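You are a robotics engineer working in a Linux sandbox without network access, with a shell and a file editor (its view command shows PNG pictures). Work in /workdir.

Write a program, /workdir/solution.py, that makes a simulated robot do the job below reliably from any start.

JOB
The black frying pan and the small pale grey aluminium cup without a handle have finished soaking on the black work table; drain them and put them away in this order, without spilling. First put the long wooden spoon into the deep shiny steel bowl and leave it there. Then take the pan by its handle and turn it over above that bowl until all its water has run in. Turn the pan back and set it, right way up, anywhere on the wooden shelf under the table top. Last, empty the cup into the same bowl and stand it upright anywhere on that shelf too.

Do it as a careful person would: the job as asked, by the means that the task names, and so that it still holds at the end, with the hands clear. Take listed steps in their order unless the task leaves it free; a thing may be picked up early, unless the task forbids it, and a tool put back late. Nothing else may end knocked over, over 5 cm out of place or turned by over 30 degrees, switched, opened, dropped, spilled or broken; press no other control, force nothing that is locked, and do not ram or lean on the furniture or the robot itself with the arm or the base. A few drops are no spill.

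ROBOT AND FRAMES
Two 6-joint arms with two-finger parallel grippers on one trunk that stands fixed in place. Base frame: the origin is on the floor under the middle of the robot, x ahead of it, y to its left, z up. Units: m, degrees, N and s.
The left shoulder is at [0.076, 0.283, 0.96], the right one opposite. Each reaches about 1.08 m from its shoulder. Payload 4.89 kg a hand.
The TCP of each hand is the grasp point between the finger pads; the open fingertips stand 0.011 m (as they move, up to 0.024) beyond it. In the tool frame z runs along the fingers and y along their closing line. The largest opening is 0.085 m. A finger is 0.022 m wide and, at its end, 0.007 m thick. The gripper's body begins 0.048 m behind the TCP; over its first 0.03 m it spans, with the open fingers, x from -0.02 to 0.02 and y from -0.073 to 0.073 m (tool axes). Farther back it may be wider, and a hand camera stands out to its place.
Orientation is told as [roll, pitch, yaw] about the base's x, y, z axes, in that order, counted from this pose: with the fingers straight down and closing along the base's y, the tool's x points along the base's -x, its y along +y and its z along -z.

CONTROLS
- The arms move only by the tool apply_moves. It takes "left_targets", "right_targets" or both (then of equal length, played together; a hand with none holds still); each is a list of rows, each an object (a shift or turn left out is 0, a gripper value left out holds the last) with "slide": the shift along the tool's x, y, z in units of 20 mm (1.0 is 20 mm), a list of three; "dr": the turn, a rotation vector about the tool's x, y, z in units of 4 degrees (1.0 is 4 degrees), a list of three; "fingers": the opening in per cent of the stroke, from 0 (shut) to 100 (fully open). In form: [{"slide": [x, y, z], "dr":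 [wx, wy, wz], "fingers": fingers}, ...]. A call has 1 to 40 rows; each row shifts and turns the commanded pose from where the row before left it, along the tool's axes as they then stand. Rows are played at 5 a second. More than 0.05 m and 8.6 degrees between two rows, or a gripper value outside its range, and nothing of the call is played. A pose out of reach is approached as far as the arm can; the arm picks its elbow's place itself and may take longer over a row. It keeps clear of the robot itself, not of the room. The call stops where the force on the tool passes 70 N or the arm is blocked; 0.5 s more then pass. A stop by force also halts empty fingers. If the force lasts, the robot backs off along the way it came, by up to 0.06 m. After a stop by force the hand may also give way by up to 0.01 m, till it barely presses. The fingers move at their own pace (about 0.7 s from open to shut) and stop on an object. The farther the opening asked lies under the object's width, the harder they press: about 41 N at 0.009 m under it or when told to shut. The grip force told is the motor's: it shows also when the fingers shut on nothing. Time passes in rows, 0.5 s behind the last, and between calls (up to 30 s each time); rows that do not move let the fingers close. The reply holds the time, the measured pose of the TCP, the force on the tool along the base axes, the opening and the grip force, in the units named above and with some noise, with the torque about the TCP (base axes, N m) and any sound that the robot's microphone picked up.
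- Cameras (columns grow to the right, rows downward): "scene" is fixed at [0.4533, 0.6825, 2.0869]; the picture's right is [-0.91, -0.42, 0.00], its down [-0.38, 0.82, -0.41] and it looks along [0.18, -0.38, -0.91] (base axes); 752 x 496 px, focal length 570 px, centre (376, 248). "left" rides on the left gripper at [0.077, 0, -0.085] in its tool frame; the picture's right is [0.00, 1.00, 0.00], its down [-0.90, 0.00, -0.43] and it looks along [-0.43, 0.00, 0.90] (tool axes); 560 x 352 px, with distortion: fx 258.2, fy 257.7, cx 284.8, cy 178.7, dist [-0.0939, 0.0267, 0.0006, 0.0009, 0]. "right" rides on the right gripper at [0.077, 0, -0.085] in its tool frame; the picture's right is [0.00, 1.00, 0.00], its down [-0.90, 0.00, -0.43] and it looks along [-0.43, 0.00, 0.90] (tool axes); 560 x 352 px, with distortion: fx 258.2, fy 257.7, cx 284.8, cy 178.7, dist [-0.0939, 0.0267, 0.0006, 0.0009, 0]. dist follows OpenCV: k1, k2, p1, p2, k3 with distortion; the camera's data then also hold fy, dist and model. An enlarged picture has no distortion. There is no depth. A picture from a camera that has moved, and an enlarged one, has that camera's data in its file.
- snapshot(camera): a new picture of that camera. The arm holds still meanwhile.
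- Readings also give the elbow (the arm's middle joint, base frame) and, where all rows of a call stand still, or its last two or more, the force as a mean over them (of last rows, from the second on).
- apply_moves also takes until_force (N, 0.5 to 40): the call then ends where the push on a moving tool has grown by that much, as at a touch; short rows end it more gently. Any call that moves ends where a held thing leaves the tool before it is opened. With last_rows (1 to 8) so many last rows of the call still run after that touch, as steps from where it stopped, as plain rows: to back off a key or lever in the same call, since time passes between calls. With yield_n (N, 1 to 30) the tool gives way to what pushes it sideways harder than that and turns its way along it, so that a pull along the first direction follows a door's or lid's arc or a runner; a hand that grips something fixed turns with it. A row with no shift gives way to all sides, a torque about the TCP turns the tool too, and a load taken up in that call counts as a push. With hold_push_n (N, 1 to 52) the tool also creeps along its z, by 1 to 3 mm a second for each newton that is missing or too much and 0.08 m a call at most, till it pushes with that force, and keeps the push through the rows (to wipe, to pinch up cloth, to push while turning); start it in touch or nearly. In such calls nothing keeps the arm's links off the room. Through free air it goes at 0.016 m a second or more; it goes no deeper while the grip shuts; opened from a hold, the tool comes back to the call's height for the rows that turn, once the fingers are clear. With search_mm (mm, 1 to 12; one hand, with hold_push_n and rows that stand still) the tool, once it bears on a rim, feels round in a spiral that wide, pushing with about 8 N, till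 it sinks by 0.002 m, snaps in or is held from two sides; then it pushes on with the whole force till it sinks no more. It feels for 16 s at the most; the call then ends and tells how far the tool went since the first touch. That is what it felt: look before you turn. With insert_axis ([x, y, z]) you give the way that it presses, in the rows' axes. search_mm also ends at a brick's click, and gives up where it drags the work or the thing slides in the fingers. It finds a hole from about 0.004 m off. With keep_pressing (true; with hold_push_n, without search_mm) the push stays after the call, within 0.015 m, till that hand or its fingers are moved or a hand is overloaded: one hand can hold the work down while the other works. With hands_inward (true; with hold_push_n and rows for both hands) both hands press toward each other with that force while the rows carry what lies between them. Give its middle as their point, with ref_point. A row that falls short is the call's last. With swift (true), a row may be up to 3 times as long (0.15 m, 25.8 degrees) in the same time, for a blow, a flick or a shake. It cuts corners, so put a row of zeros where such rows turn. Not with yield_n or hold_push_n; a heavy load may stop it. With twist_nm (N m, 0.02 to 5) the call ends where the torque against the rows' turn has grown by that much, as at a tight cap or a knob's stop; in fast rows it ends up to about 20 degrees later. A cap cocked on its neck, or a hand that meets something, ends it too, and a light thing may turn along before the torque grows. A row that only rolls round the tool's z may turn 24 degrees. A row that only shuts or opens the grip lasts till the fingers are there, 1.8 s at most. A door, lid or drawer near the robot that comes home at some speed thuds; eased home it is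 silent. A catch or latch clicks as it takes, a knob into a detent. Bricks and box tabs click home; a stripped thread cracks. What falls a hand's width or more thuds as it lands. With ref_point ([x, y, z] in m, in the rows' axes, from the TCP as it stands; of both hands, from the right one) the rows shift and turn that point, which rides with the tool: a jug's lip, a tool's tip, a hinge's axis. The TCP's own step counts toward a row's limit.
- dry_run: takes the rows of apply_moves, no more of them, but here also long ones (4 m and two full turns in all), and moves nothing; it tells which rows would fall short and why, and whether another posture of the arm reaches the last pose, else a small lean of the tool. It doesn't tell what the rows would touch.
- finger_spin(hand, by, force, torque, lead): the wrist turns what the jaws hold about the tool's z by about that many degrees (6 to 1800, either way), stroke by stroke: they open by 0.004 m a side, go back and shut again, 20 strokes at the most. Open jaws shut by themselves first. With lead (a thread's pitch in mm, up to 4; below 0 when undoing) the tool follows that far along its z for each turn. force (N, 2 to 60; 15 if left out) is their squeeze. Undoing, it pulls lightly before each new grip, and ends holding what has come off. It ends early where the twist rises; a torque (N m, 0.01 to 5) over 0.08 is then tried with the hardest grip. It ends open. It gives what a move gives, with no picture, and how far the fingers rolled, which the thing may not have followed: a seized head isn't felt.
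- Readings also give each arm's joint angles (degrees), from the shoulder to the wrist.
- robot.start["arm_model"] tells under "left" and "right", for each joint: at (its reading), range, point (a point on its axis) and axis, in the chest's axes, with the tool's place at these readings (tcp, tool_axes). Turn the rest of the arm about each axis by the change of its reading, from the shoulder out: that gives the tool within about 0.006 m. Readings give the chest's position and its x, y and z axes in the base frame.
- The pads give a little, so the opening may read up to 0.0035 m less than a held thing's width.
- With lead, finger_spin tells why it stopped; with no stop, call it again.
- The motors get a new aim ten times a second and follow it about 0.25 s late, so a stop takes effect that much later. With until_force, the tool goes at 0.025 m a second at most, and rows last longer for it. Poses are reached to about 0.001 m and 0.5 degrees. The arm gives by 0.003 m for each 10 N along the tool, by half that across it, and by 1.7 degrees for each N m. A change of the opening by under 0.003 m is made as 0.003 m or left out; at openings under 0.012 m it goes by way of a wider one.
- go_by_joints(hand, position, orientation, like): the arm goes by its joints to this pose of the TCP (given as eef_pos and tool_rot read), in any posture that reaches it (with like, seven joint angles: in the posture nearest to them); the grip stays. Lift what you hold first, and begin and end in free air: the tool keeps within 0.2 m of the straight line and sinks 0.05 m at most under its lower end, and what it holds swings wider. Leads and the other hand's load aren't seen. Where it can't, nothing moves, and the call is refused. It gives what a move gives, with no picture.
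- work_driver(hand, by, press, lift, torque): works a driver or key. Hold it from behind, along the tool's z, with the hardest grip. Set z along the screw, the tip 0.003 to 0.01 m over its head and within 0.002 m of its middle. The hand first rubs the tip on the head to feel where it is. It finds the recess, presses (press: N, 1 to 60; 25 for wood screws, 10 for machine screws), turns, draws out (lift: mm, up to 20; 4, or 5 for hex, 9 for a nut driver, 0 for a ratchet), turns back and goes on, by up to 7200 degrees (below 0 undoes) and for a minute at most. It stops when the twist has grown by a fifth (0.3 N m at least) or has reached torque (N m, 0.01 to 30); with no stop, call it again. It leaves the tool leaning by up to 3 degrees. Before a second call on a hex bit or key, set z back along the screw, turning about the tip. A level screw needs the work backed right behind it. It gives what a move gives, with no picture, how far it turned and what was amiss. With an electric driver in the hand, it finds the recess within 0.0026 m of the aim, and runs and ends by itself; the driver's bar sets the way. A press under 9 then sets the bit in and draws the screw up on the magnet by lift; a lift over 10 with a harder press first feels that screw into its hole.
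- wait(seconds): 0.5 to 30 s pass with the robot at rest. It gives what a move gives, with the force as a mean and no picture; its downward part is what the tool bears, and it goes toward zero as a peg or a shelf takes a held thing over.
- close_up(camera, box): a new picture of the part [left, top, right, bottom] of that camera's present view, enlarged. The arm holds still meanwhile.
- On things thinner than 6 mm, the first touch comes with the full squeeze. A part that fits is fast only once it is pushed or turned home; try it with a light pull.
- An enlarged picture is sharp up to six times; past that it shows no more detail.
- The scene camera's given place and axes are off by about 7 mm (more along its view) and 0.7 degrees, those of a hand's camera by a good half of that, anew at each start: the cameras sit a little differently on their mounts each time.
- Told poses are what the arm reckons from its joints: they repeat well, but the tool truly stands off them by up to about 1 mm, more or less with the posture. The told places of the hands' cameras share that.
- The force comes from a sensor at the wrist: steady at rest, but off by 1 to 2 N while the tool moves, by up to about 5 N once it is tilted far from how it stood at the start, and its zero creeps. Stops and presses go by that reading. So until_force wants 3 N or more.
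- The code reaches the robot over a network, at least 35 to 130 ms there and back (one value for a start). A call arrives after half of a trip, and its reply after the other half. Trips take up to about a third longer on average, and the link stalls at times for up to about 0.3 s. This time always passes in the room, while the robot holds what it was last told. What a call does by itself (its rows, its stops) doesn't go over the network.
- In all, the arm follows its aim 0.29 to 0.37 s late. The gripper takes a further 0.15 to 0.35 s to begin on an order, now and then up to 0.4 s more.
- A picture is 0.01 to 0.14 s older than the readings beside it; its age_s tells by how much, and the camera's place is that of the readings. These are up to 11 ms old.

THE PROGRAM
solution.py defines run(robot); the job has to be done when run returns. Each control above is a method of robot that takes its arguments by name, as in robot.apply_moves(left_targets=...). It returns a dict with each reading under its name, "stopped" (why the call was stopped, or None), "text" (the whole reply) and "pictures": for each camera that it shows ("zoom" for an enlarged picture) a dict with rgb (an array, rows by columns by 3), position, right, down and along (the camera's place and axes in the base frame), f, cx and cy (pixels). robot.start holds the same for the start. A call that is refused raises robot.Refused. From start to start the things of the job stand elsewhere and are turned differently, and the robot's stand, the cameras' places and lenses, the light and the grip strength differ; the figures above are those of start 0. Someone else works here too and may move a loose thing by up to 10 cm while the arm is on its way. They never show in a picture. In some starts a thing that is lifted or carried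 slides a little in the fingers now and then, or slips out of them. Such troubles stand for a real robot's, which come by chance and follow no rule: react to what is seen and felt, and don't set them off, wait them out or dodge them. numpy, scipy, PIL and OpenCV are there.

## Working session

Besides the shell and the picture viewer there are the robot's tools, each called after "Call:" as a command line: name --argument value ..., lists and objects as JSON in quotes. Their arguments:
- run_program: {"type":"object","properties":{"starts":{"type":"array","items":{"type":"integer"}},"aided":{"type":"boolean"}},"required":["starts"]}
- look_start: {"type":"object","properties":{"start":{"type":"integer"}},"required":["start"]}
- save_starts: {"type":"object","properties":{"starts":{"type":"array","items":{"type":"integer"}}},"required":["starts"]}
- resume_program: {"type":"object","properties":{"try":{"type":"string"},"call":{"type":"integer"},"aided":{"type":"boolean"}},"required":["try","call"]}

Start 0 reads:
t: 0.0
left_eef_pos: [0.4526, 0.3301, 1.2786]
left_tool_rot: [0.0, 0.0, 0.0]
left_wrist_force: [0.0, 0.0, 0.0]
left_wrist_torque: [0.0, 0.0, 0.0]
left_opening: 0.0851
left_grasp_force: 0.1
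left_joint angles: [-6.6, -11.5, 0.0, 79.9, 68.4, 90.0, -6.6]
left_elbow: [-0.0232, 0.4029, 1.3762]
right_eef_pos: [0.3854, -0.0373, 1.2789]
right_tool_rot: [-0.1, 0.0, 0.0]
right_wrist_force: [0.0, 0.0, 0.0]
right_wrist_torque: [0.0, 0.0, 0.0]
right_opening: 0.0851
right_grasp_force: 0.0
right_joint angles: [34.2, 2.3, 0.0, 67.3, 69.6, 90.0, 34.2]
right_elbow: [0.0699, -0.4051, 1.3851]
chest position: [0.0001, -0.0002, 0.9601]
chest axes: [[1.0, -0.0002, 0.0], [0.0002, 1.0, 0.0], [0.0, 0.0, 1.0]]
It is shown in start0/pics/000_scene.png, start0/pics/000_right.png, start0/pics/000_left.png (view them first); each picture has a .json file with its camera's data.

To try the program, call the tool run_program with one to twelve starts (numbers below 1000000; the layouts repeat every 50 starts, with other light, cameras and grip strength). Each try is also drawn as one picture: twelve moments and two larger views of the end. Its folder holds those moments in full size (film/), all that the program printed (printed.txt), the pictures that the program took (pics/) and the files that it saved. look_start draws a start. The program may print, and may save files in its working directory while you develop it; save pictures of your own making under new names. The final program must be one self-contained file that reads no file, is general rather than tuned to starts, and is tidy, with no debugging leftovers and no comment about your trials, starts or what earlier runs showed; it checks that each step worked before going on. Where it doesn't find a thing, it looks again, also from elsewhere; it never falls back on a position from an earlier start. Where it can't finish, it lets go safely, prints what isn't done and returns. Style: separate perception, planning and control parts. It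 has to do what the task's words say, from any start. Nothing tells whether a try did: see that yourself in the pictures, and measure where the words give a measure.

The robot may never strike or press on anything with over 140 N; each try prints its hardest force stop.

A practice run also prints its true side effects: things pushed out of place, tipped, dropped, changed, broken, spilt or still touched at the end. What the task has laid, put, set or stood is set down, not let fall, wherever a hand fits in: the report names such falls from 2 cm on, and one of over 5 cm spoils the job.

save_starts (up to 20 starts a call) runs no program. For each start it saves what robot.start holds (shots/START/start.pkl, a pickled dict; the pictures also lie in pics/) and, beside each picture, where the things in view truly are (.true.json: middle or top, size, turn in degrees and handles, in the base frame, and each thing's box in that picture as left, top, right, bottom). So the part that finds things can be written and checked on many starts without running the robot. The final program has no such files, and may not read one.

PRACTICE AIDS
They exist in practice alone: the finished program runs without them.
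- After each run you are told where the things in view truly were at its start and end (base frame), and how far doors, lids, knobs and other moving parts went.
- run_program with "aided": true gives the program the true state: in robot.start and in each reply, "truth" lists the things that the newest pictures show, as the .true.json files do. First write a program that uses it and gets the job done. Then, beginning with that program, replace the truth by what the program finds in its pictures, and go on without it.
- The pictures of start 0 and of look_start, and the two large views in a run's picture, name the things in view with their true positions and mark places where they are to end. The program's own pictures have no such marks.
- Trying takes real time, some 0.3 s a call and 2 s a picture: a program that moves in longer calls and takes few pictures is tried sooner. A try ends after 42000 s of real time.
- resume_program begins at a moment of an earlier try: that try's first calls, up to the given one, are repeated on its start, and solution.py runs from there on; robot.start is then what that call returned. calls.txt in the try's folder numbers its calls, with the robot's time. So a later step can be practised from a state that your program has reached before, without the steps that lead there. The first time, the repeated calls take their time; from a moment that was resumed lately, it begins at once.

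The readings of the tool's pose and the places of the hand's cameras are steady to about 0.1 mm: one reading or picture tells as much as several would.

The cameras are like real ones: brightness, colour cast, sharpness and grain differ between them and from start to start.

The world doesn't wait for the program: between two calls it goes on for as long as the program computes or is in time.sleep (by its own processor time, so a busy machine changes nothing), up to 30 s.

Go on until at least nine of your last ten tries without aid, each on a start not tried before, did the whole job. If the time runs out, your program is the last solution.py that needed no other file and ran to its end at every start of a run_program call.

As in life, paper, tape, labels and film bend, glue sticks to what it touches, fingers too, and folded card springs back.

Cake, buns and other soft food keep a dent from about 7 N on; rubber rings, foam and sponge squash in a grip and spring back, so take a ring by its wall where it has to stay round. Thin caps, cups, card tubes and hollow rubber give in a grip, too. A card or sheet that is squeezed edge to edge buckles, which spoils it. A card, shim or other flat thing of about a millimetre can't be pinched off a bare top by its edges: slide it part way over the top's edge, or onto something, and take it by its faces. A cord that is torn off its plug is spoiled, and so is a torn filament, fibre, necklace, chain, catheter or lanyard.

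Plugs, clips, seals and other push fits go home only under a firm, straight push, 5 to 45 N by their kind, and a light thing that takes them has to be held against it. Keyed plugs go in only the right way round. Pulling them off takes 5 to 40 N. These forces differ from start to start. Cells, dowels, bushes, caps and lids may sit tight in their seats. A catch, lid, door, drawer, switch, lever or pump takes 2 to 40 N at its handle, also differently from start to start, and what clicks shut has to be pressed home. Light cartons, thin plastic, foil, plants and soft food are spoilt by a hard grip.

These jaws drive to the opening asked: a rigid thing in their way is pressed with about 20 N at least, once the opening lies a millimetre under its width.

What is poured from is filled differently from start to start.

```bash
cd /workdir; ls -laR . | head -50; for f in start0/pics/*.json; do echo $f; cat $f; echo; done; nproc; free -g; python3 -c "import cv2, scipy, numpy; print(cv2.__version__, scipy.__version__, numpy.__version__)"
```

```text
.:
total 16
drwxr-xr-x  4 agent agent 4096 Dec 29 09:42 .
drwxr-xr-x 22 root  root  4096 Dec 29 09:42 ..
drwxr-xr-x  2 agent agent 4096 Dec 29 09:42 pics
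drwxr-xr-x  3 agent agent 4096 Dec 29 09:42 start0

./pics:
total 8
drwxr-xr-x 2 agent agent 4096 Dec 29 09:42 .
drwxr-xr-x 4 agent agent 4096 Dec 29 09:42 ..

./start0:
total 12
drwxr-xr-x 3 agent agent 4096 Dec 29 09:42 .
drwxr-xr-x 4 agent agent 4096 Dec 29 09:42 ..
drwxr-xr-x 2 agent agent 4096 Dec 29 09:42 pics

./start0/pics:
total 1380
drwxr-xr-x 2 agent agent   4096 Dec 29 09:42 .
drwxr-xr-x 3 agent agent   4096 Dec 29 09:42 ..
-rw-r--r-- 1 agent agent    275 Jan  1  1970 000_left.json
-rw-r--r-- 1 agent agent 353174 Jan  1  1970 000_left.png
-rw-r--r-- 1 agent agent    274 Jan  1  1970 000_right.json
-rw-r--r-- 1 agent agent 345559 Jan  1  1970 000_right.png
-rw-r--r-- 1 agent agent    198 Jan  1  1970 000_scene.json
-rw-r--r-- 1 agent agent 685061 Jan  1  1970 000_scene.png
start0/pics/000_left.json
{"position": [0.3754, 0.3305, 1.3641], "right": [0.0011, 1.0, -0.0003], "down": [0.9027, -0.0009, 0.4302], "along": [0.4302, -0.0008, -0.9027], "f": 258.2, "cx": 284.8, "cy": 178.7, "fy": 257.7, "dist": [-0.0939, 0.0267, 0.0006, 0.0009, 0], "model": "radial", "age_s": 0.031}
start0/pics/000_right.json
{"position": [0.3086, -0.0385, 1.3638], "right": [0.0011, 1.0, -0.0018], "down": [0.9029, -0.0003, 0.4299], "along": [0.4299, -0.002, -0.9029], "f": 258.2, "cx": 284.8, "cy": 178.7, "fy": 257.7, "dist": [-0.0939, 0.0267, 0.0006, 0.0009, 0], "model": "radial", "age_s": 0.02}
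start0/pics/000_scene.json
{"position": [0.4533, 0.6825, 2.0869], "right": [-0.9062, -0.4228, 0.0], "down": [-0.3849, 0.8249, -0.414], "along": [0.1751, -0.3752, -0.9103], "f": 570.5, "cx": 376.0, "cy": 248.0, "age_s": 0.101}
2
               total        used        free      shared  buff/cache   available
Mem:               3           0           3           0           0           3
Swap:              0           0           0
4.12.0 1.16.1 2.3.5
```

View /workdir/start0/pics/000_scene.png

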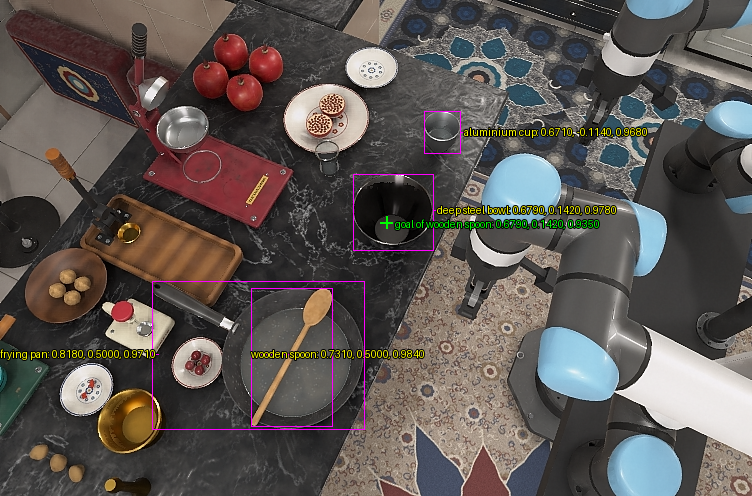

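View /workdir/start0/pics/000_right.png

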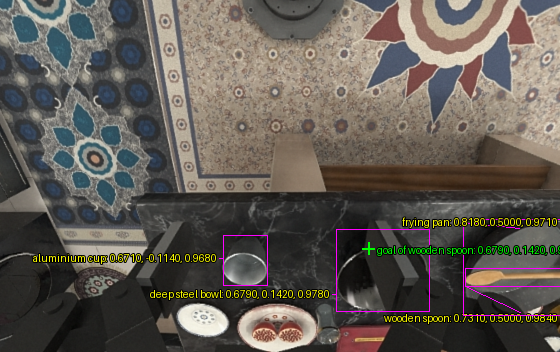

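View /workdir/start0/pics/000_left.png

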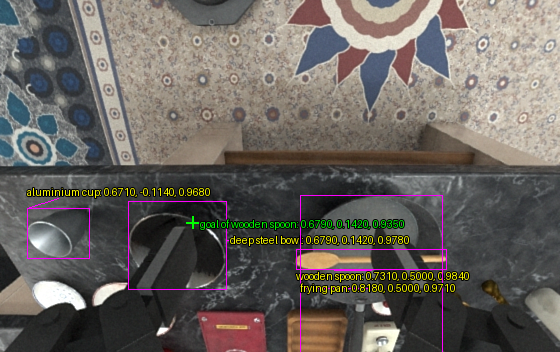

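Call:
save_starts --starts '[0,1,2,3,4,5,6,7,8,9,10,11,12,13,14,15,16,17,18,19]'

```text
shots/0: start.pkl, pics/000_scene.true.json, pics/000_right.true.json, pics/000_left.true.json
shots/1: start.pkl, pics/000_scene.true.json, pics/000_right.true.json, pics/000_left.true.json
shots/2: start.pkl, pics/000_scene.true.json, pics/000_right.true.json, pics/000_left.true.json
shots/3: start.pkl, pics/000_scene.true.json, pics/000_right.true.json, pics/000_left.true.json
shots/4: start.pkl, pics/000_scene.true.json, pics/000_right.true.json, pics/000_left.true.json
shots/5: start.pkl, pics/000_scene.true.json, pics/000_right.true.json, pics/000_left.true.json
shots/6: start.pkl, pics/000_scene.true.json, pics/000_right.true.json, pics/000_left.true.json
shots/7: start.pkl, pics/000_scene.true.json, pics/000_right.true.json, pics/000_left.true.json
shots/8: start.pkl, pics/000_scene.true.json, pics/000_right.true.json, pics/000_left.true.json
shots/9: start.pkl, pics/000_scene.true.json, pics/000_right.true.json, pics/000_left.true.json
shots/10: start.pkl, pics/000_scene.true.json, pics/000_right.true.json, pics/000_left.true.json
shots/11: start.pkl, pics/000_scene.true.json, pics/000_right.true.json, pics/000_left.true.json
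shots/12: start.pkl, pics/000_scene.true.json, pics/000_right.true.json, pics/000_left.true.json
shots/13: start.pkl, pics/000_scene.true.json, pics/000_right.true.json, pics/000_left.true.json
shots/14: start.pkl, pics/000_scene.true.json, pics/000_right.true.json, pics/000_left.true.json
shots/15: start.pkl, pics/000_scene.true.json, pics/000_right.true.json, pics/000_left.true.json
shots/16: start.pkl, pics/000_scene.true.json, pics/000_right.true.json, pics/000_left.true.json
shots/17: start.pkl, pics/000_scene.true.json, pics/000_right.true.json, pics/000_left.true.json
shots/18: start.pkl, pics/000_scene.true.json, pics/000_right.true.json, pics/000_left.true.json
shots/19: start.pkl, pics/000_scene.true.json, pics/000_right.true.json, pics/000_left.true.json
```

Call:
look_start --start 1

```text
t: 0.0
left_eef_pos: [0.3617, 0.3078, 1.3145]
left_tool_rot: [0.1, 0.0, 0.1]
left_wrist_force: [0.0, 0.0, 0.0]
left_wrist_torque: [0.0, 0.0, 0.0]
left_opening: 0.0853
left_grasp_force: 0.0
left_joint angles: [-4.1, -20.1, 0.0, 79.8, 59.8, 90.1, -4.0]
left_elbow: [-0.085, 0.4032, 1.359]
right_eef_pos: [0.3828, -0.0638, 1.3182]
right_tool_rot: [0.0, 0.0, 0.0]
right_wrist_force: [0.0, 0.0, 0.0]
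right_wrist_torque: [0.0, 0.0, 0.0]
right_opening: 0.0853
right_grasp_force: 0.0
right_joint angles: [31.7, 1.5, 0.0, 61.9, 63.4, 90.0, 31.6]
right_elbow: [0.0657, -0.4081, 1.3851]
chest position: [-0.0002, -0.0, 0.96]
chest axes: [[1.0, 0.0, 0.0], [0.0, 1.0, 0.0], [0.0, 0.0, 1.0]]
pictures: runs/002_start1/pics/000_scene.png, runs/002_start1/pics/000_right.png, runs/002_start1/pics/000_left.png
```

Call:
save_starts --starts '[20,21,22,23,24,25,26,27,28,29,30,31,32,33,34,35,36,37,38,39]'

```text
shots/20: start.pkl, pics/000_scene.true.json, pics/000_right.true.json, pics/000_left.true.json
shots/21: start.pkl, pics/000_scene.true.json, pics/000_right.true.json, pics/000_left.true.json
shots/22: start.pkl, pics/000_scene.true.json, pics/000_right.true.json, pics/000_left.true.json
shots/23: start.pkl, pics/000_scene.true.json, pics/000_right.true.json, pics/000_left.true.json
shots/24: start.pkl, pics/000_scene.true.json, pics/000_right.true.json, pics/000_left.true.json
shots/25: start.pkl, pics/000_scene.true.json, pics/000_right.true.json, pics/000_left.true.json
shots/26: start.pkl, pics/000_scene.true.json, pics/000_right.true.json, pics/000_left.true.json
shots/27: start.pkl, pics/000_scene.true.json, pics/000_right.true.json, pics/000_left.true.json
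shots/28: start.pkl, pics/000_scene.true.json, pics/000_right.true.json, pics/000_left.true.json
shots/29: start.pkl, pics/000_scene.true.json, pics/000_right.true.json, pics/000_left.true.json
shots/30: start.pkl, pics/000_scene.true.json, pics/000_right.true.json, pics/000_left.true.json
shots/31: start.pkl, pics/000_scene.true.json, pics/000_right.true.json, pics/000_left.true.json
shots/32: start.pkl, pics/000_scene.true.json, pics/000_right.true.json, pics/000_left.true.json
shots/33: start.pkl, pics/000_scene.true.json, pics/000_right.true.json, pics/000_left.true.json
shots/34: start.pkl, pics/000_scene.true.json, pics/000_right.true.json, pics/000_left.true.json
shots/35: start.pkl, pics/000_scene.true.json, pics/000_right.true.json, pics/000_left.true.json
shots/36: start.pkl, pics/000_scene.true.json, pics/000_right.true.json, pics/000_left.true.json
shots/37: start.pkl, pics/000_scene.true.json, pics/000_right.true.json, pics/000_left.true.json
shots/38: start.pkl, pics/000_scene.true.json, pics/000_right.true.json, pics/000_left.true.json
shots/39: start.pkl, pics/000_scene.true.json, pics/000_right.true.json, pics/000_left.true.json
```

```bash
cd /workdir; ls shots/0 shots/0/pics; cat shots/0/pics/000_scene.true.json; echo; cat shots/0/pics/000_left.true.json; python3 -c "
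import pickle
d=pickle.load(open('shots/0/start.pkl','rb'))
for k,v in d.items():
    if k=='pictures':
        for c,p in v.items(): print(c,{a:(b if a!='rgb' else b.shape) for a,b in p.items()})
    else: print(k,repr(v))
"
```

```text
shots/0:
pics
start.pkl

shots/0/pics:
000_left.json
000_left.png
000_left.true.json
000_right.json
000_right.png
000_right.true.json
000_scene.json
000_scene.png
000_scene.true.json
{"time_s": 0.0, "things": [{"name": "wooden spoon", "centre": [0.731, 0.5, 0.984], "size": [0.299, 0.048, 0.016], "yaw": -90.0, "tilt": 12, "foot_top_z": [0.969, 0.999], "handles": [[0.732, 0.559, 0.983]], "box": [251, 288, 332, 426]}, {"name": "deep steel bowl", "centre": [0.679, 0.142, 0.978], "size": [0.17, 0.17, 0.101], "yaw": 111.0, "tilt": 0, "foot_top_z": [0.928, 1.029], "box": [353, 174, 433, 250]}, {"name": "frying pan", "centre": [0.818, 0.5, 0.971], "size": [0.456, 0.28, 0.086], "yaw": 0.0, "tilt": 0, "foot_top_z": [0.928, 1.014], "handles": [[0.977, 0.5, 0.992]], "box": [152, 281, 364, 429]}, {"name": "aluminium cup", "centre": [0.671, -0.114, 0.968], "size": [0.084, 0.084, 0.08], "yaw": -49.0, "tilt": 0, "foot_top_z": [0.928, 1.008], "box": [424, 111, 460, 153]}]}
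{"time_s": 0.0, "things": [{"name": "wooden spoon", "centre": [0.731, 0.5, 0.984], "size": [0.299, 0.048, 0.016], "yaw": -90.0, "tilt": 12, "foot_top_z": [0.969, 0.999], "handles": [[0.732, 0.559, 0.983]], "box": [296, 249, 446, 269]}, {"name": "deep steel bowl", "centre": [0.679, 0.142, 0.978], "size": [0.17, 0.17, 0.101], "yaw": 111.0, "tilt": 0, "foot_top_z": [0.928, 1.029], "box": [128, 201, 226, 289]}, {"name": "frying pan", "centre": [0.818, 0.5, 0.971], "size": [0.456, 0.28, 0.086], "yaw": 0.0, "tilt": 0, "foot_top_z": [0.928, 1.014], "handles": [[0.977, 0.5, 0.992]], "box": [300, 195, 442, 364]}, {"name": "aluminium cup", "centre": [0.671, -0.114, 0.968], "size": [0.084, 0.084, 0.08], "yaw": -49.0, "tilt": 0, "foot_top_z": [0.928, 1.008], "box": [27, 208, 89, 258]}]}stopped None
text 't: 0.0\nleft_eef_pos: [0.4526, 0.3301, 1.2786]\nleft_tool_rot: [0.0, 0.0, 0.0]\nleft_wrist_force: [0.0, 0.0, 0.0]\nleft_wrist_torque: [0.0, 0.0, 0.0]\nleft_opening: 0.0851\nleft_grasp_force: 0.1\nleft_joint angles: [-6.6, -11.5, 0.0, 79.9, 68.4, 90.0, -6.6]\nleft_elbow: [-0.0232, 0.4029, 1.3762]\nright_eef_pos: [0.3854, -0.0373, 1.2789]\nright_tool_rot: [-0.1, 0.0, 0.0]\nright_wrist_force: [0.0, 0.0, 0.0]\nright_wrist_torque: [0.0, 0.0, 0.0]\nright_opening: 0.0851\nright_grasp_force: 0.0\nright_joint angles: [34.2, 2.3, 0.0, 67.3, 69.6, 90.0, 34.2]\nright_elbow: [0.0699, -0.4051, 1.3851]\nchest position: [0.0001, -0.0002, 0.9601]\nchest axes: [[1.0, -0.0002, 0.0], [0.0002, 1.0, 0.0], [0.0, 0.0, 1.0]]'
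t 0.0
left_eef_pos [0.4526, 0.3301, 1.2786]
left_tool_rot [0.0, 0.0, 0.0]
left_wrist_force [0.0, 0.0, 0.0]
left_wrist_torque [0.0, 0.0, 0.0]
left_opening 0.0851
left_grasp_force 0.1
left_joint angles [-6.6, -11.5, 0.0, 79.9, 68.4, 90.0, -6.6]
left_elbow [-0.0232, 0.4029, 1.3762]
right_eef_pos [0.3854, -0.0373, 1.2789]
right_tool_rot [-0.1, 0.0, 0.0]
right_wrist_force [0.0, 0.0, 0.0]
right_wrist_torque [0.0, 0.0, 0.0]
right_opening 0.0851
right_grasp_force 0.0
right_joint angles [34.2, 2.3, 0.0, 67.3, 69.6, 90.0, 34.2]
right_elbow [0.0699, -0.4051, 1.3851]
chest position [0.0001, -0.0002, 0.9601]
chest axes [[1.0, -0.0002, 0.0], [0.0002, 1.0, 0.0], [0.0, 0.0, 1.0]]
scene {'position': array([0.4533, 0.6825, 2.0869]), 'right': array([-0.9062, -0.4228,  0.    ]), 'down': array([-0.3849,  0.8249, -0.414 ]), 'along': array([ 0.1751, -0.3752, -0.9103]), 'f': 570.5, 'cx': 376.0, 'cy': 248.0, 'age_s': 0.101, 'rgb': (496, 752, 3)}
right {'position': array([ 0.3086, -0.0385,  1.3638]), 'right': array([ 0.0011,  1.    , -0.0018]), 'down': array([ 9.029e-01, -3.000e-04,  4.299e-01]), 'along': array([ 0.4299, -0.002 , -0.9029]), 'f': 258.2, 'cx': 284.8, 'cy': 178.7, 'fy': 257.7, 'dist': array([-0.0939,  0.0267,  0.0006,  0.0009,  0.    ]), 'model': 'radial', 'age_s': 0.02, 'rgb': (352, 560, 3)}
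left {'position': array([0.3754, 0.3305, 1.3641]), 'right': array([ 1.1e-03,  1.0e+00, -3.0e-04]), 'down': array([ 9.027e-01, -9.000e-04,  4.302e-01]), 'along': array([ 4.302e-01, -8.000e-04, -9.027e-01]), 'f': 258.2, 'cx': 284.8, 'cy': 178.7, 'fy': 257.7, 'dist': array([-0.0939,  0.0267,  0.0006,  0.0009,  0.    ]), 'model': 'radial', 'age_s': 0.031, 'rgb': (352, 560, 3)}
arm_model {'left': {'at': [-6.57, -11.52, 0.0, 79.93, 68.41, 90.0, -6.59], 'range': [[-170.0, 170.0], [-95.0, 112.0], [0.0, 0.0], [2.0, 164.0], [-66.0, 273.0], [-170.0, 170.0], [-175.0, 175.0]], 'point': [[0.06, 0.42, 0.0], [0.0758, 0.2829, 0.0], [0.0758, 0.2829, 0.0], [-0.0235, 0.4033, 0.4164], [0.3386, 0.445, 0.5607], [0.3531, 0.3189, 0.5607], [0.4525, 0.3303, 0.4607]], 'axis': [[0.0, 0.0, -1.0], [-0.1144, 0.9934, 0.0], [0.0, 0.0, 0.0], [-0.1144, 0.9934, 0.0], [0.1144, -0.9934, 0.0], [0.9934, 0.1144, 0.0], [0.0, 0.0, 1.0]], 'slides': [False, False, False, False, False, False, False], 'tcp': [0.4525, 0.3303, 0.3186], 'tool_axes': [[-1.0, 0.0004, 0.0], [0.0004, 1.0, 0.0], [0.0, 0.0, -1.0]]}, 'right': {'at': [34.18, 2.3, 0.0, 67.33, 69.56, 90.04, 34.21], 'range': [[-170.0, 170.0], [-95.0, 112.0], [0.0, 0.0], [2.0, 164.0], [-66.0, 273.0], [-170.0, 170.0], [-175.0, 175.0]], 'point': [[0.06, -0.42, 0.0], [-0.0175, -0.3058, 0.0], [-0.0175, -0.3058, 0.0], [0.0702, -0.4046, 0.4247], [0.3742, -0.1982, 0.5611], [0.3028, -0.0931, 0.5611], [0.3855, -0.0371, 0.461]], 'axis': [[0.0, 0.0, 1.0], [-0.5618, 0.8273, 0.0], [0.0, 0.0, 0.0], [-0.5618, 0.8273, 0.0], [0.5618, -0.8273, 0.0], [-0.8273, -0.5618, 0.0012], [-0.0006, -0.0013, -1.0]], 'slides': [False, False, False, False, False, False, False], 'tcp': [0.3854, -0.0373, 0.3189], 'tool_axes': [[-1.0, 0.0005, 0.0006], [0.0005, 1.0, -0.0013], [-0.0006, -0.0013, -1.0]]}}
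```

View /workdir/runs/002_start1/pics/000_scene.png

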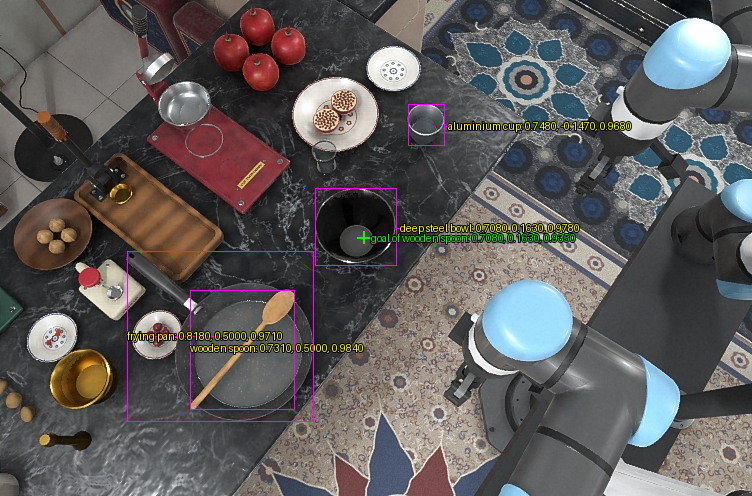

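```bash
cd /workdir; cat > tab.py <<'E'
import json,pickle,glob
for s in range(40):
    d=pickle.load(open(f'shots/{s}/start.pkl','rb'))
    T={}
    for c in ['scene','left','right']:
        for t in json.load(open(f'shots/{s}/pics/000_{c}.true.json'))['things']:
            T[t['name']]=t
    print(s,d['left_eef_pos'],d['right_eef_pos'],d['scene']['position'],d['scene']['f'],d['scene']['rgb'].shape,d['chest position'])
    for k,t in sorted(T.items()): print('    ',k,t['centre'],t['size'],t['yaw'],t['tilt'],t['foot_top_z'],t.get('handles'))
E
python3 tab.py
```

```text
Traceback (most recent call last):
  File "/workdir/tab.py", line 8, in <module>
    print(s,d['left_eef_pos'],d['right_eef_pos'],d['scene']['position'],d['scene']['f'],d['scene']['rgb'].shape,d['chest position'])
                                                 ~^^^^^^^^^
KeyError: 'scene'
```

```bash
cd /workdir; mkdir -p v; python3 -c "
import cv2,numpy as np
for g in range(0,40,12):
    ims=[cv2.resize(cv2.imread(f'shots/{s}/pics/000_scene.png'),(564,372)) for s in range(g,min(g+12,40))]
    for i,im in enumerate(ims): cv2.putText(im,str(g+i),(5,25),0,1,(0,255,255),2)
    while len(ims)<12: ims.append(ims[0]*0)
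    cv2.imwrite(f'v/m{g}.jpg',np.vstack([np.hstack(ims[i:i+3]) for i in range(0,12,3)]))
"
```

```text
(no output)
```

```bash
cd /workdir; sed -i "s/d\['scene'\]/d['pictures']['scene']/g" tab.py; python3 tab.py
```

```text
0 [0.4526, 0.3301, 1.2786] [0.3854, -0.0373, 1.2789] [0.4533 0.6825 2.0869] 570.5 (496, 752, 3) [0.0001, -0.0002, 0.9601]
     aluminium cup [0.671, -0.114, 0.968] [0.084, 0.084, 0.08] -49.0 0 [0.928, 1.008] None
     deep steel bowl [0.679, 0.142, 0.978] [0.17, 0.17, 0.101] 111.0 0 [0.928, 1.029] None
     frying pan [0.818, 0.5, 0.971] [0.456, 0.28, 0.086] 0.0 0 [0.928, 1.014] [[0.977, 0.5, 0.992]]
     wooden spoon [0.731, 0.5, 0.984] [0.299, 0.048, 0.016] -90.0 12 [0.969, 0.999] [[0.732, 0.559, 0.983]]
1 [0.3617, 0.3078, 1.3145] [0.3828, -0.0638, 1.3182] [0.412  0.4941 2.1126] 557.0 (496, 752, 3) [-0.0002, -0.0, 0.96]
     aluminium cup [0.748, -0.147, 0.968] [0.084, 0.084, 0.08] -123.0 0 [0.928, 1.008] None
     deep steel bowl [0.708, 0.163, 0.978] [0.17, 0.17, 0.101] -46.0 0 [0.928, 1.029] None
     frying pan [0.818, 0.5, 0.971] [0.456, 0.28, 0.086] 0.0 0 [0.928, 1.014] [[0.977, 0.5, 0.992]]
     wooden spoon [0.731, 0.5, 0.984] [0.299, 0.048, 0.016] -90.0 12 [0.969, 0.999] [[0.731, 0.56, 0.983]]
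2 [0.3219, 0.3478, 1.3637] [0.3877, 0.0106, 1.3333] [0.4273 0.743  2.0503] 592.0 (496, 752, 3) [0.0001, -0.0002, 0.96]
     aluminium cup [0.727, -0.016, 0.968] [0.084, 0.084, 0.08] -63.0 0 [0.928, 1.008] None
     deep steel bowl [0.788, 0.199, 0.978] [0.17, 0.17, 0.101] 88.0 0 [0.928, 1.029] None
     frying pan [0.818, 0.5, 0.971] [0.456, 0.28, 0.086] 0.0 0 [0.928, 1.014] [[0.977, 0.5, 0.992]]
     wooden spoon [0.731, 0.5, 0.984] [0.299, 0.048, 0.016] -90.0 12 [0.969, 0.999] [[0.732, 0.559, 0.983]]
3 [0.4522, 0.442, 1.2787] [0.388, -0.0043, 1.3175] [0.0319 1.1433 1.5724] 355.6 (496, 752, 3) [0.0, -0.0001, 0.9598]
     aluminium cup [0.657, -0.13, 0.968] [0.084, 0.084, 0.08] 71.0 0 [0.928, 1.008] None
     deep steel bowl [0.717, 0.196, 0.978] [0.17, 0.17, 0.101] 155.0 0 [0.928, 1.029] None
     frying pan [0.818, 0.5, 0.971] [0.456, 0.28, 0.086] 0.0 0 [0.928, 1.014] [[0.977, 0.5, 0.992]]
     wooden spoon [0.731, 0.5, 0.984] [0.299, 0.048, 0.016] -90.0 12 [0.969, 0.999] [[0.732, 0.559, 0.983]]
4 [0.358, 0.3107, 1.3418] [0.3838, -0.0589, 1.3248] [0.366  0.6069 2.0722] 587.7 (496, 752, 3) [0.0001, 0.0, 0.9601]
     aluminium cup [0.677, -0.109, 0.968] [0.084, 0.084, 0.08] -96.0 0 [0.928, 1.008] None
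     deep steel bowl [0.819, 0.223, 0.978] [0.17, 0.17, 0.101] 163.0 0 [0.928, 1.029] None
     frying pan [0.818, 0.5, 0.971] [0.456, 0.28, 0.086] 0.0 0 [0.928, 1.014] [[0.977, 0.5, 0.992]]
     wooden spoon [0.731, 0.5, 0.984] [0.299, 0.048, 0.016] -90.0 12 [0.969, 0.999] [[0.731, 0.56, 0.983]]
5 [0.3201, 0.349, 1.3316] [0.3875, -0.0079, 1.279] [-0.0591  1.0217  1.6751] 382.1 (496, 752, 3) [-0.0001, 0.0, 0.9601]
     aluminium cup [0.615, 0.044, 0.968] [0.084, 0.084, 0.08] -175.0 0 [0.928, 1.008] None
     deep steel bowl [0.718, 0.218, 0.978] [0.17, 0.17, 0.101] 104.0 0 [0.928, 1.029] None
     frying pan [0.818, 0.6, 0.971] [0.456, 0.28, 0.086] 0.0 0 [0.928, 1.014] [[0.977, 0.6, 0.992]]
     wooden spoon [0.731, 0.6, 0.984] [0.299, 0.048, 0.016] -90.0 12 [0.969, 0.999] [[0.732, 0.659, 0.983]]
6 [0.3607, 0.3074, 1.3298] [0.3874, 0.017, 1.2788] [0.4701 0.549  2.0902] 645.6 (496, 752, 3) [-0.0001, 0.0, 0.96]
     aluminium cup [0.637, -0.035, 0.968] [0.084, 0.084, 0.08] 123.0 0 [0.928, 1.008] None
     deep steel bowl [0.674, 0.212, 0.978] [0.17, 0.17, 0.101] -156.0 0 [0.928, 1.029] None
     frying pan [0.818, 0.5, 0.971] [0.456, 0.28, 0.086] 0.0 0 [0.928, 1.014] [[0.977, 0.5, 0.992]]
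     wooden spoon [0.731, 0.5, 0.984] [0.299, 0.048, 0.016] -90.0 12 [0.969, 0.999] [[0.731, 0.56, 0.983]]
7 [0.4146, 0.3773, 1.279] [0.3831, -0.0618, 1.3346] [0.4341 0.2467 2.0788] 681.4 (496, 752, 3) [-0.0001, 0.0002, 0.9601]
     aluminium cup [0.639, -0.057, 0.968] [0.084, 0.084, 0.08] 31.0 0 [0.928, 1.008] None
     deep steel bowl [0.724, 0.194, 0.978] [0.17, 0.17, 0.101] -105.0 0 [0.928, 1.029] None
     frying pan [0.818, 0.5, 0.971] [0.456, 0.28, 0.086] 0.0 0 [0.928, 1.014] [[0.977, 0.5, 0.992]]
     wooden spoon [0.731, 0.5, 0.984] [0.299, 0.048, 0.016] -90.0 12 [0.969, 0.999] [[0.732, 0.559, 0.983]]
8 [0.345, 0.3257, 1.3161] [0.3878, -0.004, 1.3113] [0.4232 0.3978 2.1243] 598.1 (496, 752, 3) [0.0001, 0.0, 0.9599]
     aluminium cup [0.68, -0.151, 0.968] [0.084, 0.084, 0.08] 76.0 0 [0.928, 1.008] None
     deep steel bowl [0.644, 0.202, 0.978] [0.17, 0.17, 0.101] 170.0 0 [0.928, 1.029] None
     frying pan [0.818, 0.5, 0.971] [0.456, 0.28, 0.086] 0.0 0 [0.928, 1.014] [[0.977, 0.5, 0.992]]
     wooden spoon [0.731, 0.5, 0.984] [0.299, 0.048, 0.016] -90.0 12 [0.969, 0.999] [[0.732, 0.559, 0.983]]
9 [0.4358, 0.3524, 1.2792] [0.3836, -0.0529, 1.279] [0.2191 1.031  1.8235] 394.8 (496, 752, 3) [-0.0, -0.0003, 0.9599]
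     aluminium cup [0.759, -0.012, 0.968] [0.084, 0.084, 0.08] 107.0 0 [0.928, 1.008] None
     deep steel bowl [0.685, 0.232, 0.978] [0.17, 0.17, 0.101] -78.0 0 [0.928, 1.029] None
     frying pan [0.818, 0.5, 0.971] [0.456, 0.28, 0.086] 0.0 0 [0.928, 1.014] [[0.977, 0.5, 0.992]]
     wooden spoon [0.731, 0.5, 0.984] [0.299, 0.048, 0.016] -90.0 12 [0.969, 0.999] [[0.731, 0.56, 0.983]]
10 [0.4414, 0.3455, 1.2788] [0.3838, -0.0525, 1.2792] [0.4352 0.1433 2.1061] 662.1 (496, 752, 3) [-0.0002, -0.0001, 0.9598]
     aluminium cup [0.685, -0.183, 0.968] [0.084, 0.084, 0.08] 173.0 0 [0.928, 1.008] None
     deep steel bowl [0.723, 0.116, 0.978] [0.17, 0.17, 0.101] -163.0 0 [0.928, 1.029] None
     frying pan [0.818, 0.5, 0.971] [0.456, 0.28, 0.086] 0.0 0 [0.928, 1.014] [[0.977, 0.5, 0.992]]
     wooden spoon [0.731, 0.5, 0.984] [0.299, 0.048, 0.016] -90.0 12 [0.969, 0.999] [[0.732, 0.559, 0.983]]
11 [0.3415, 0.3289, 1.3768] [0.3879, -0.0055, 1.2786] [0.4673 0.6768 2.082 ] 574.9 (496, 752, 3) [0.0, -0.0, 0.9598]
     aluminium cup [0.727, -0.062, 0.968] [0.084, 0.084, 0.08] -8.0 0 [0.928, 1.008] None
     deep steel bowl [0.665, 0.19, 0.978] [0.17, 0.17, 0.101] 60.0 0 [0.928, 1.029] None
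     frying pan [0.818, 0.5, 0.971] [0.456, 0.28, 0.086] 0.0 0 [0.928, 1.014] [[0.977, 0.5, 0.992]]
     wooden spoon [0.731, 0.5, 0.984] [0.299, 0.048, 0.016] -90.0 12 [0.969, 0.999] [[0.732, 0.559, 0.983]]
12 [0.3143, 0.2275, 1.3568] [0.3834, -0.0588, 1.3111] [0.3946 0.2022 2.1168] 674.8 (496, 752, 3) [0.0, 0.0001, 0.9599]
     aluminium cup [0.749, -0.188, 0.968] [0.084, 0.084, 0.08] 61.0 0 [0.928, 1.008] None
     deep steel bowl [0.749, 0.22, 0.978] [0.17, 0.17, 0.101] -166.0 0 [0.928, 1.029] None
     frying pan [0.818, 0.5, 0.971] [0.456, 0.28, 0.086] 0.0 0 [0.928, 1.014] [[0.977, 0.5, 0.992]]
     wooden spoon [0.731, 0.5, 0.984] [0.299, 0.048, 0.016] -90.0 12 [0.969, 0.999] [[0.731, 0.56, 0.983]]
13 [0.4317, 0.3565, 1.2792] [0.3882, -0.0033, 1.2789] [0.4494 1.2382 1.7869] 547.8 (496, 752, 3) [-0.0, -0.0001, 0.9601]
     aluminium cup [0.761, 0.004, 0.968] [0.084, 0.084, 0.08] -74.0 0 [0.928, 1.008] None
     deep steel bowl [0.749, 0.221, 0.978] [0.17, 0.17, 0.101] -164.0 0 [0.928, 1.029] None
     frying pan [0.818, 0.5, 0.971] [0.456, 0.28, 0.086] 0.0 0 [0.928, 1.014] [[0.977, 0.5, 0.992]]
     wooden spoon [0.731, 0.5, 0.984] [0.299, 0.048, 0.016] -90.0 12 [0.969, 0.999] [[0.732, 0.559, 0.983]]
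14 [0.3526, 0.3167, 1.3743] [0.3873, -0.012, 1.2792] [-0.6771  1.2193  1.9676] 681.4 (496, 752, 3) [0.0, -0.0001, 0.96]
     aluminium cup [0.649, -0.028, 0.968] [0.084, 0.084, 0.08] 59.0 0 [0.928, 1.008] None
     deep steel bowl [0.677, 0.19, 0.978] [0.17, 0.17, 0.101] 77.0 0 [0.928, 1.029] None
     frying pan [0.818, 0.5, 0.971] [0.456, 0.28, 0.086] 0.0 0 [0.928, 1.014] [[0.977, 0.5, 0.992]]
     wooden spoon [0.731, 0.5, 0.984] [0.299, 0.048, 0.016] -90.0 12 [0.969, 0.999] [[0.732, 0.559, 0.983]]Traceback (most recent call last):
  File "/workdir/tab.py", line 9, in <module>
    for k,t in sorted(T.items()): print('    ',k,t['centre'],t['size'],t['yaw'],t['tilt'],t['foot_top_z'],t.get('handles'))
                                                 ~^^^^^^^^^^
KeyError: 'centre'
```

View /workdir/v/m0.jpg

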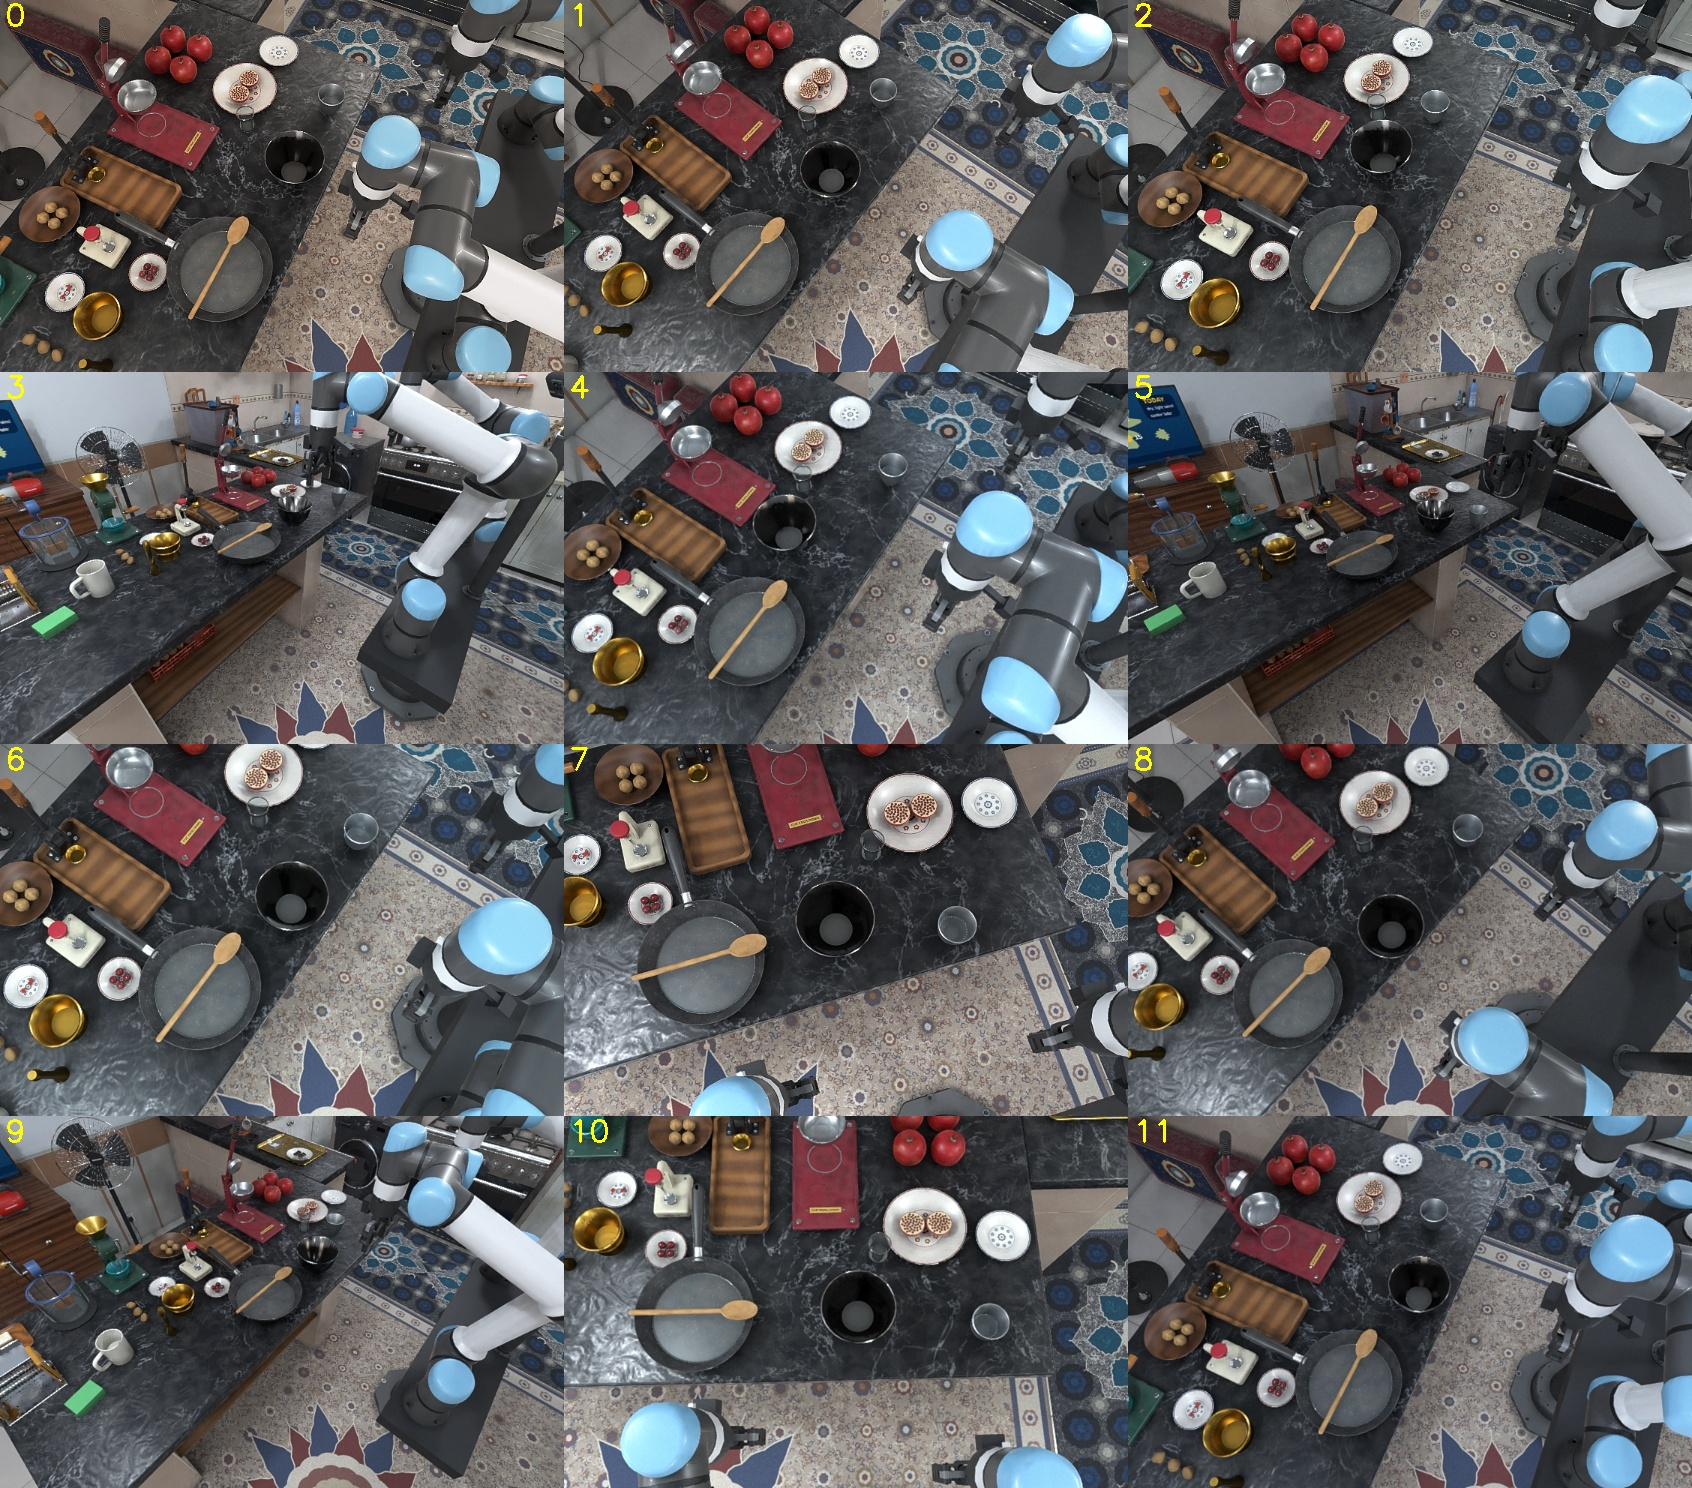

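```bash
cd /workdir; cat > tab.py <<'E'
import json,pickle,glob
for s in range(14,40):
    d=pickle.load(open(f'shots/{s}/start.pkl','rb'))
    T={}
    for c in ['scene','left','right']:
        for t in json.load(open(f'shots/{s}/pics/000_{c}.true.json'))['things']:
            T[t['name']]=t
    print(s,d['left_eef_pos'],d['right_eef_pos'],d['pictures']['scene']['position'],d['pictures']['scene']['f'], end=' ')
    for k,t in sorted(T.items()):
        if 'centre' in t: print(k[-4:],t['centre'],t['yaw'] if k[-3:] in('pan','oon') else '',end=' ')
        else: print(t,end=' ')
    print()
E
python3 tab.py; python3 -c "
import cv2,numpy as np
ims=[cv2.resize(cv2.imread(f'shots/{s}/pics/000_scene.png'),None,fx=1.3,fy=1.3) for s in [3,5,14,13]]
cv2.imwrite('v/a.jpg',np.vstack([np.hstack(ims[:2]),np.hstack(ims[2:])]))"
```

```text
14 [0.3526, 0.3167, 1.3743] [0.3873, -0.012, 1.2792] [-0.6771  1.2193  1.9676] 681.4  cup [0.649, -0.028, 0.968]  bowl [0.677, 0.19, 0.978]   pan [0.818, 0.5, 0.971] 0.0 poon [0.731, 0.5, 0.984] -90.0 {'name': 'work table shelf', 'top': [1.0, 0.59, 0.425], 'size': [0.94, 0.54], 'yaw': -90.0} 
15 [0.3665, 0.2999, 1.3531] [0.3823, -0.0672, 1.3117] [-0.388   1.1643  1.6941] 529.3  cup [0.634, -0.183, 0.968]  bowl [0.684, 0.196, 0.978]   pan [0.818, 0.5, 0.971] 0.0 poon [0.731, 0.5, 0.984] -90.0 {'name': 'work table shelf', 'top': [1.0, 0.59, 0.425], 'size': [0.94, 0.54], 'yaw': -90.0} 
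16 [0.3097, 0.3599, 1.368] [0.3876, -0.0166, 1.325] [0.4762 0.6058 2.1049] 659.9  cup [0.671, 0.026, 0.968]  bowl [0.805, 0.246, 0.978]   pan [0.818, 0.5, 0.971] 0.0 poon [0.731, 0.5, 0.984] -90.0 
17 [0.4523, 0.3316, 1.2787] [0.3855, -0.0453, 1.324] [0.3876 1.0003 1.9522] 577.9  cup [0.739, -0.163, 0.968]  bowl [0.722, 0.181, 0.978]   pan [0.818, 0.5, 0.971] 0.0 poon [0.731, 0.5, 0.984] -90.0 
18 [0.3607, 0.3079, 1.3185] [0.3873, -0.0134, 1.2787] [0.0482 1.0586 1.6839] 383.3  cup [0.71, -0.132, 0.968]  bowl [0.681, 0.165, 0.978]   pan [0.818, 0.5, 0.971] 0.0 poon [0.731, 0.5, 0.984] -90.0 
19 [0.3571, 0.3124, 1.3299] [0.3874, -0.0116, 1.3212] [0.4939 0.6944 2.0886] 672.9  cup [0.64, 0.055, 0.968]  bowl [0.709, 0.23, 0.978]   pan [0.818, 0.5, 0.971] 0.0 poon [0.731, 0.5, 0.984] -90.0 
20 [0.3969, 0.3954, 1.2791] [0.3838, -0.0541, 1.2796] [0.4007 0.5311 2.0924] 568.6  cup [0.725, -0.119, 0.968]  bowl [0.712, 0.115, 0.978]   pan [0.818, 0.5, 0.971] 0.0 poon [0.731, 0.5, 0.984] -90.0 
21 [0.393, 0.4008, 1.3082] [0.3822, -0.0656, 1.2789] [0.463  0.5132 2.1426] 594.4  cup [0.629, -0.188, 0.968]  bowl [0.672, 0.233, 0.978]   pan [0.818, 0.5, 0.971] 0.0 poon [0.731, 0.5, 0.984] -90.0 
22 [0.3611, 0.3079, 1.3011] [0.3848, -0.0471, 1.3255] [0.3444 0.3375 2.053 ] 681.4  cup [0.637, -0.063, 0.968]  bowl [0.708, 0.21, 0.978]   pan [0.818, 0.5, 0.971] 0.0 poon [0.731, 0.5, 0.984] -90.0 
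23 [0.431, 0.3585, 1.2788] [0.3884, -0.0109, 1.2783] [0.4252 0.204  2.1112] 674.5  cup [0.734, -0.171, 0.968]  bowl [0.664, 0.209, 0.978]   pan [0.818, 0.5, 0.971] 0.0 poon [0.731, 0.5, 0.984] -90.0 
24 [0.3607, 0.3083, 1.3576] [0.3841, -0.0549, 1.279] [0.458  0.299  2.0754] 681.4  cup [0.751, -0.034, 0.968]  bowl [0.689, 0.201, 0.978]   pan [0.818, 0.5, 0.971] 0.0 poon [0.731, 0.5, 0.984] -90.0 
25 [0.3397, 0.3309, 1.3579] [0.3869, -0.0294, 1.3054] [0.3238 0.4173 2.0857] 681.4  cup [0.609, -0.139, 0.968]  bowl [0.647, 0.222, 0.978]   pan [0.818, 0.5, 0.971] 0.0 poon [0.731, 0.5, 0.984] -90.0 
26 [0.4381, 0.3498, 1.2792] [0.3881, -0.014, 1.3216] [2.0669 0.6413 1.9068] 534.4  cup [0.684, 0.064, 0.968]  bowl [0.718, 0.216, 0.978]   pan [0.818, 0.5, 0.971] 0.0 poon [0.731, 0.5, 0.984] -90.0 
27 [0.41, 0.3819, 1.3021] [0.3856, -0.0405, 1.3239] [0.385  0.5189 2.0692] 633.7  cup [0.754, -0.02, 0.968]  bowl [0.727, 0.243, 0.978]   pan [0.818, 0.5, 0.971] 0.0 poon [0.731, 0.5, 0.984] -90.0 
28 [0.3609, 0.3081, 1.3191] [0.3847, -0.0511, 1.2792] [-0.3383  1.1126  1.8078] 542.3  cup [0.738, -0.162, 0.968]  bowl [0.76, 0.224, 0.978]   pan [0.818, 0.5, 0.971] 0.0 poon [0.731, 0.5, 0.984] -90.0 {'name': 'work table shelf', 'top': [1.0, 0.59, 0.425], 'size': [0.94, 0.54], 'yaw': -90.0} 
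29 [0.377, 0.4148, 1.3043] [0.3873, -0.0212, 1.2787] [0.1334 1.0311 1.7892] 386.9  cup [0.742, 0.073, 0.968]  bowl [0.656, 0.235, 0.978]   pan [0.818, 0.5, 0.971] 0.0 poon [0.731, 0.5, 0.984] -90.0 
30 [0.3302, 0.3412, 1.3666] [0.3826, -0.0644, 1.2789] [ 2.4433 -0.171   1.911 ] 598.3  cup [0.63, -0.137, 0.968]  bowl [0.719, 0.218, 0.978]   pan [0.818, 0.5, 0.971] 0.0 poon [0.731, 0.5, 0.984] -90.0 {'name': 'work table shelf', 'top': [1.0, 0.59, 0.425], 'size': [0.94, 0.54], 'yaw': -90.0} 
31 [0.355, 0.3142, 1.3478] [0.3876, -0.0151, 1.3329] [-0.4073  1.1066  1.6973] 543.1  cup [0.73, -0.105, 0.968]  bowl [0.681, 0.131, 0.978]   pan [0.818, 0.5, 0.971] 0.0 poon [0.731, 0.5, 0.984] -90.0 {'name': 'work table shelf', 'top': [1.0, 0.59, 0.425], 'size': [0.94, 0.54], 'yaw': -90.0} 
32 [0.2313, 0.3115, 1.3443] [0.3828, 0.063, 1.2789] [-0.2205  1.074   1.5561] 408.4  cup [0.666, 0.182, 0.968]  bowl [0.79, 0.426, 0.978]   pan [0.818, 0.7, 0.971] 0.0 poon [0.731, 0.7, 0.984] -90.0 {'name': 'work table shelf', 'top': [1.0, 0.79, 0.425], 'size': [0.94, 0.54], 'yaw': -90.0} 
33 [0.2781, 0.3843, 1.3574] [0.386, 0.0372, 1.2787] [0.4707 0.2576 2.0747] 636.7  cup [0.624, 0.327, 0.968]  bowl [0.77, 0.3, 0.978]   pan [0.818, 0.6, 0.971] 0.0 poon [0.731, 0.6, 0.984] -90.0 
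34 [0.4552, 0.3266, 1.2789] [0.3866, -0.038, 1.3138] [0.0951 1.1698 1.6152] 354.0  cup [0.733, -0.125, 0.968]  bowl [0.788, 0.23, 0.978]   pan [0.818, 0.5, 0.971] 0.0 poon [0.731, 0.5, 0.984] -90.0 
35 [0.4587, 0.4874, 1.2793] [0.3877, -0.0127, 1.2787] [0.4746 0.4708 2.0803] 588.6  cup [0.77, -0.01, 0.968]  bowl [0.676, 0.153, 0.978]   pan [0.818, 0.5, 0.971] 0.0 poon [0.731, 0.5, 0.984] -90.0 
36 [0.4495, 0.4373, 1.2792] [0.3878, -0.0172, 1.2787] [1.6843 0.1419 2.188 ] 488.5  cup [0.809, 0.157, 0.968]  bowl [0.643, 0.215, 0.978]   pan [0.818, 0.5, 0.971] 0.0 poon [0.731, 0.5, 0.984] -90.0 
37 [0.4309, 0.3586, 1.2791] [0.3878, 0.0156, 1.2791] [0.4478 0.202  2.0283] 681.4  cup [0.632, 0.033, 0.968]  bowl [0.808, 0.212, 0.978]   pan [0.818, 0.5, 0.971] 0.0 poon [0.731, 0.5, 0.984] -90.0 
38 [0.3538, 0.3158, 1.3159] [0.3878, -0.0003, 1.3173] [-0.1829  1.299   1.8131] 485.5  cup [0.645, -0.067, 0.968]  bowl [0.708, 0.215, 0.978]   pan [0.818, 0.5, 0.971] 0.0 poon [0.731, 0.5, 0.984] -90.0 
39 [0.374, 0.2915, 1.3404] [0.3846, -0.054, 1.3294] [0.3878 0.4804 2.1198] 649.1  cup [0.687, -0.19, 0.968]  bowl [0.812, 0.208, 0.978]   pan [0.818, 0.5, 0.971] 0.0 poon [0.731, 0.5, 0.984] -90.0 
```

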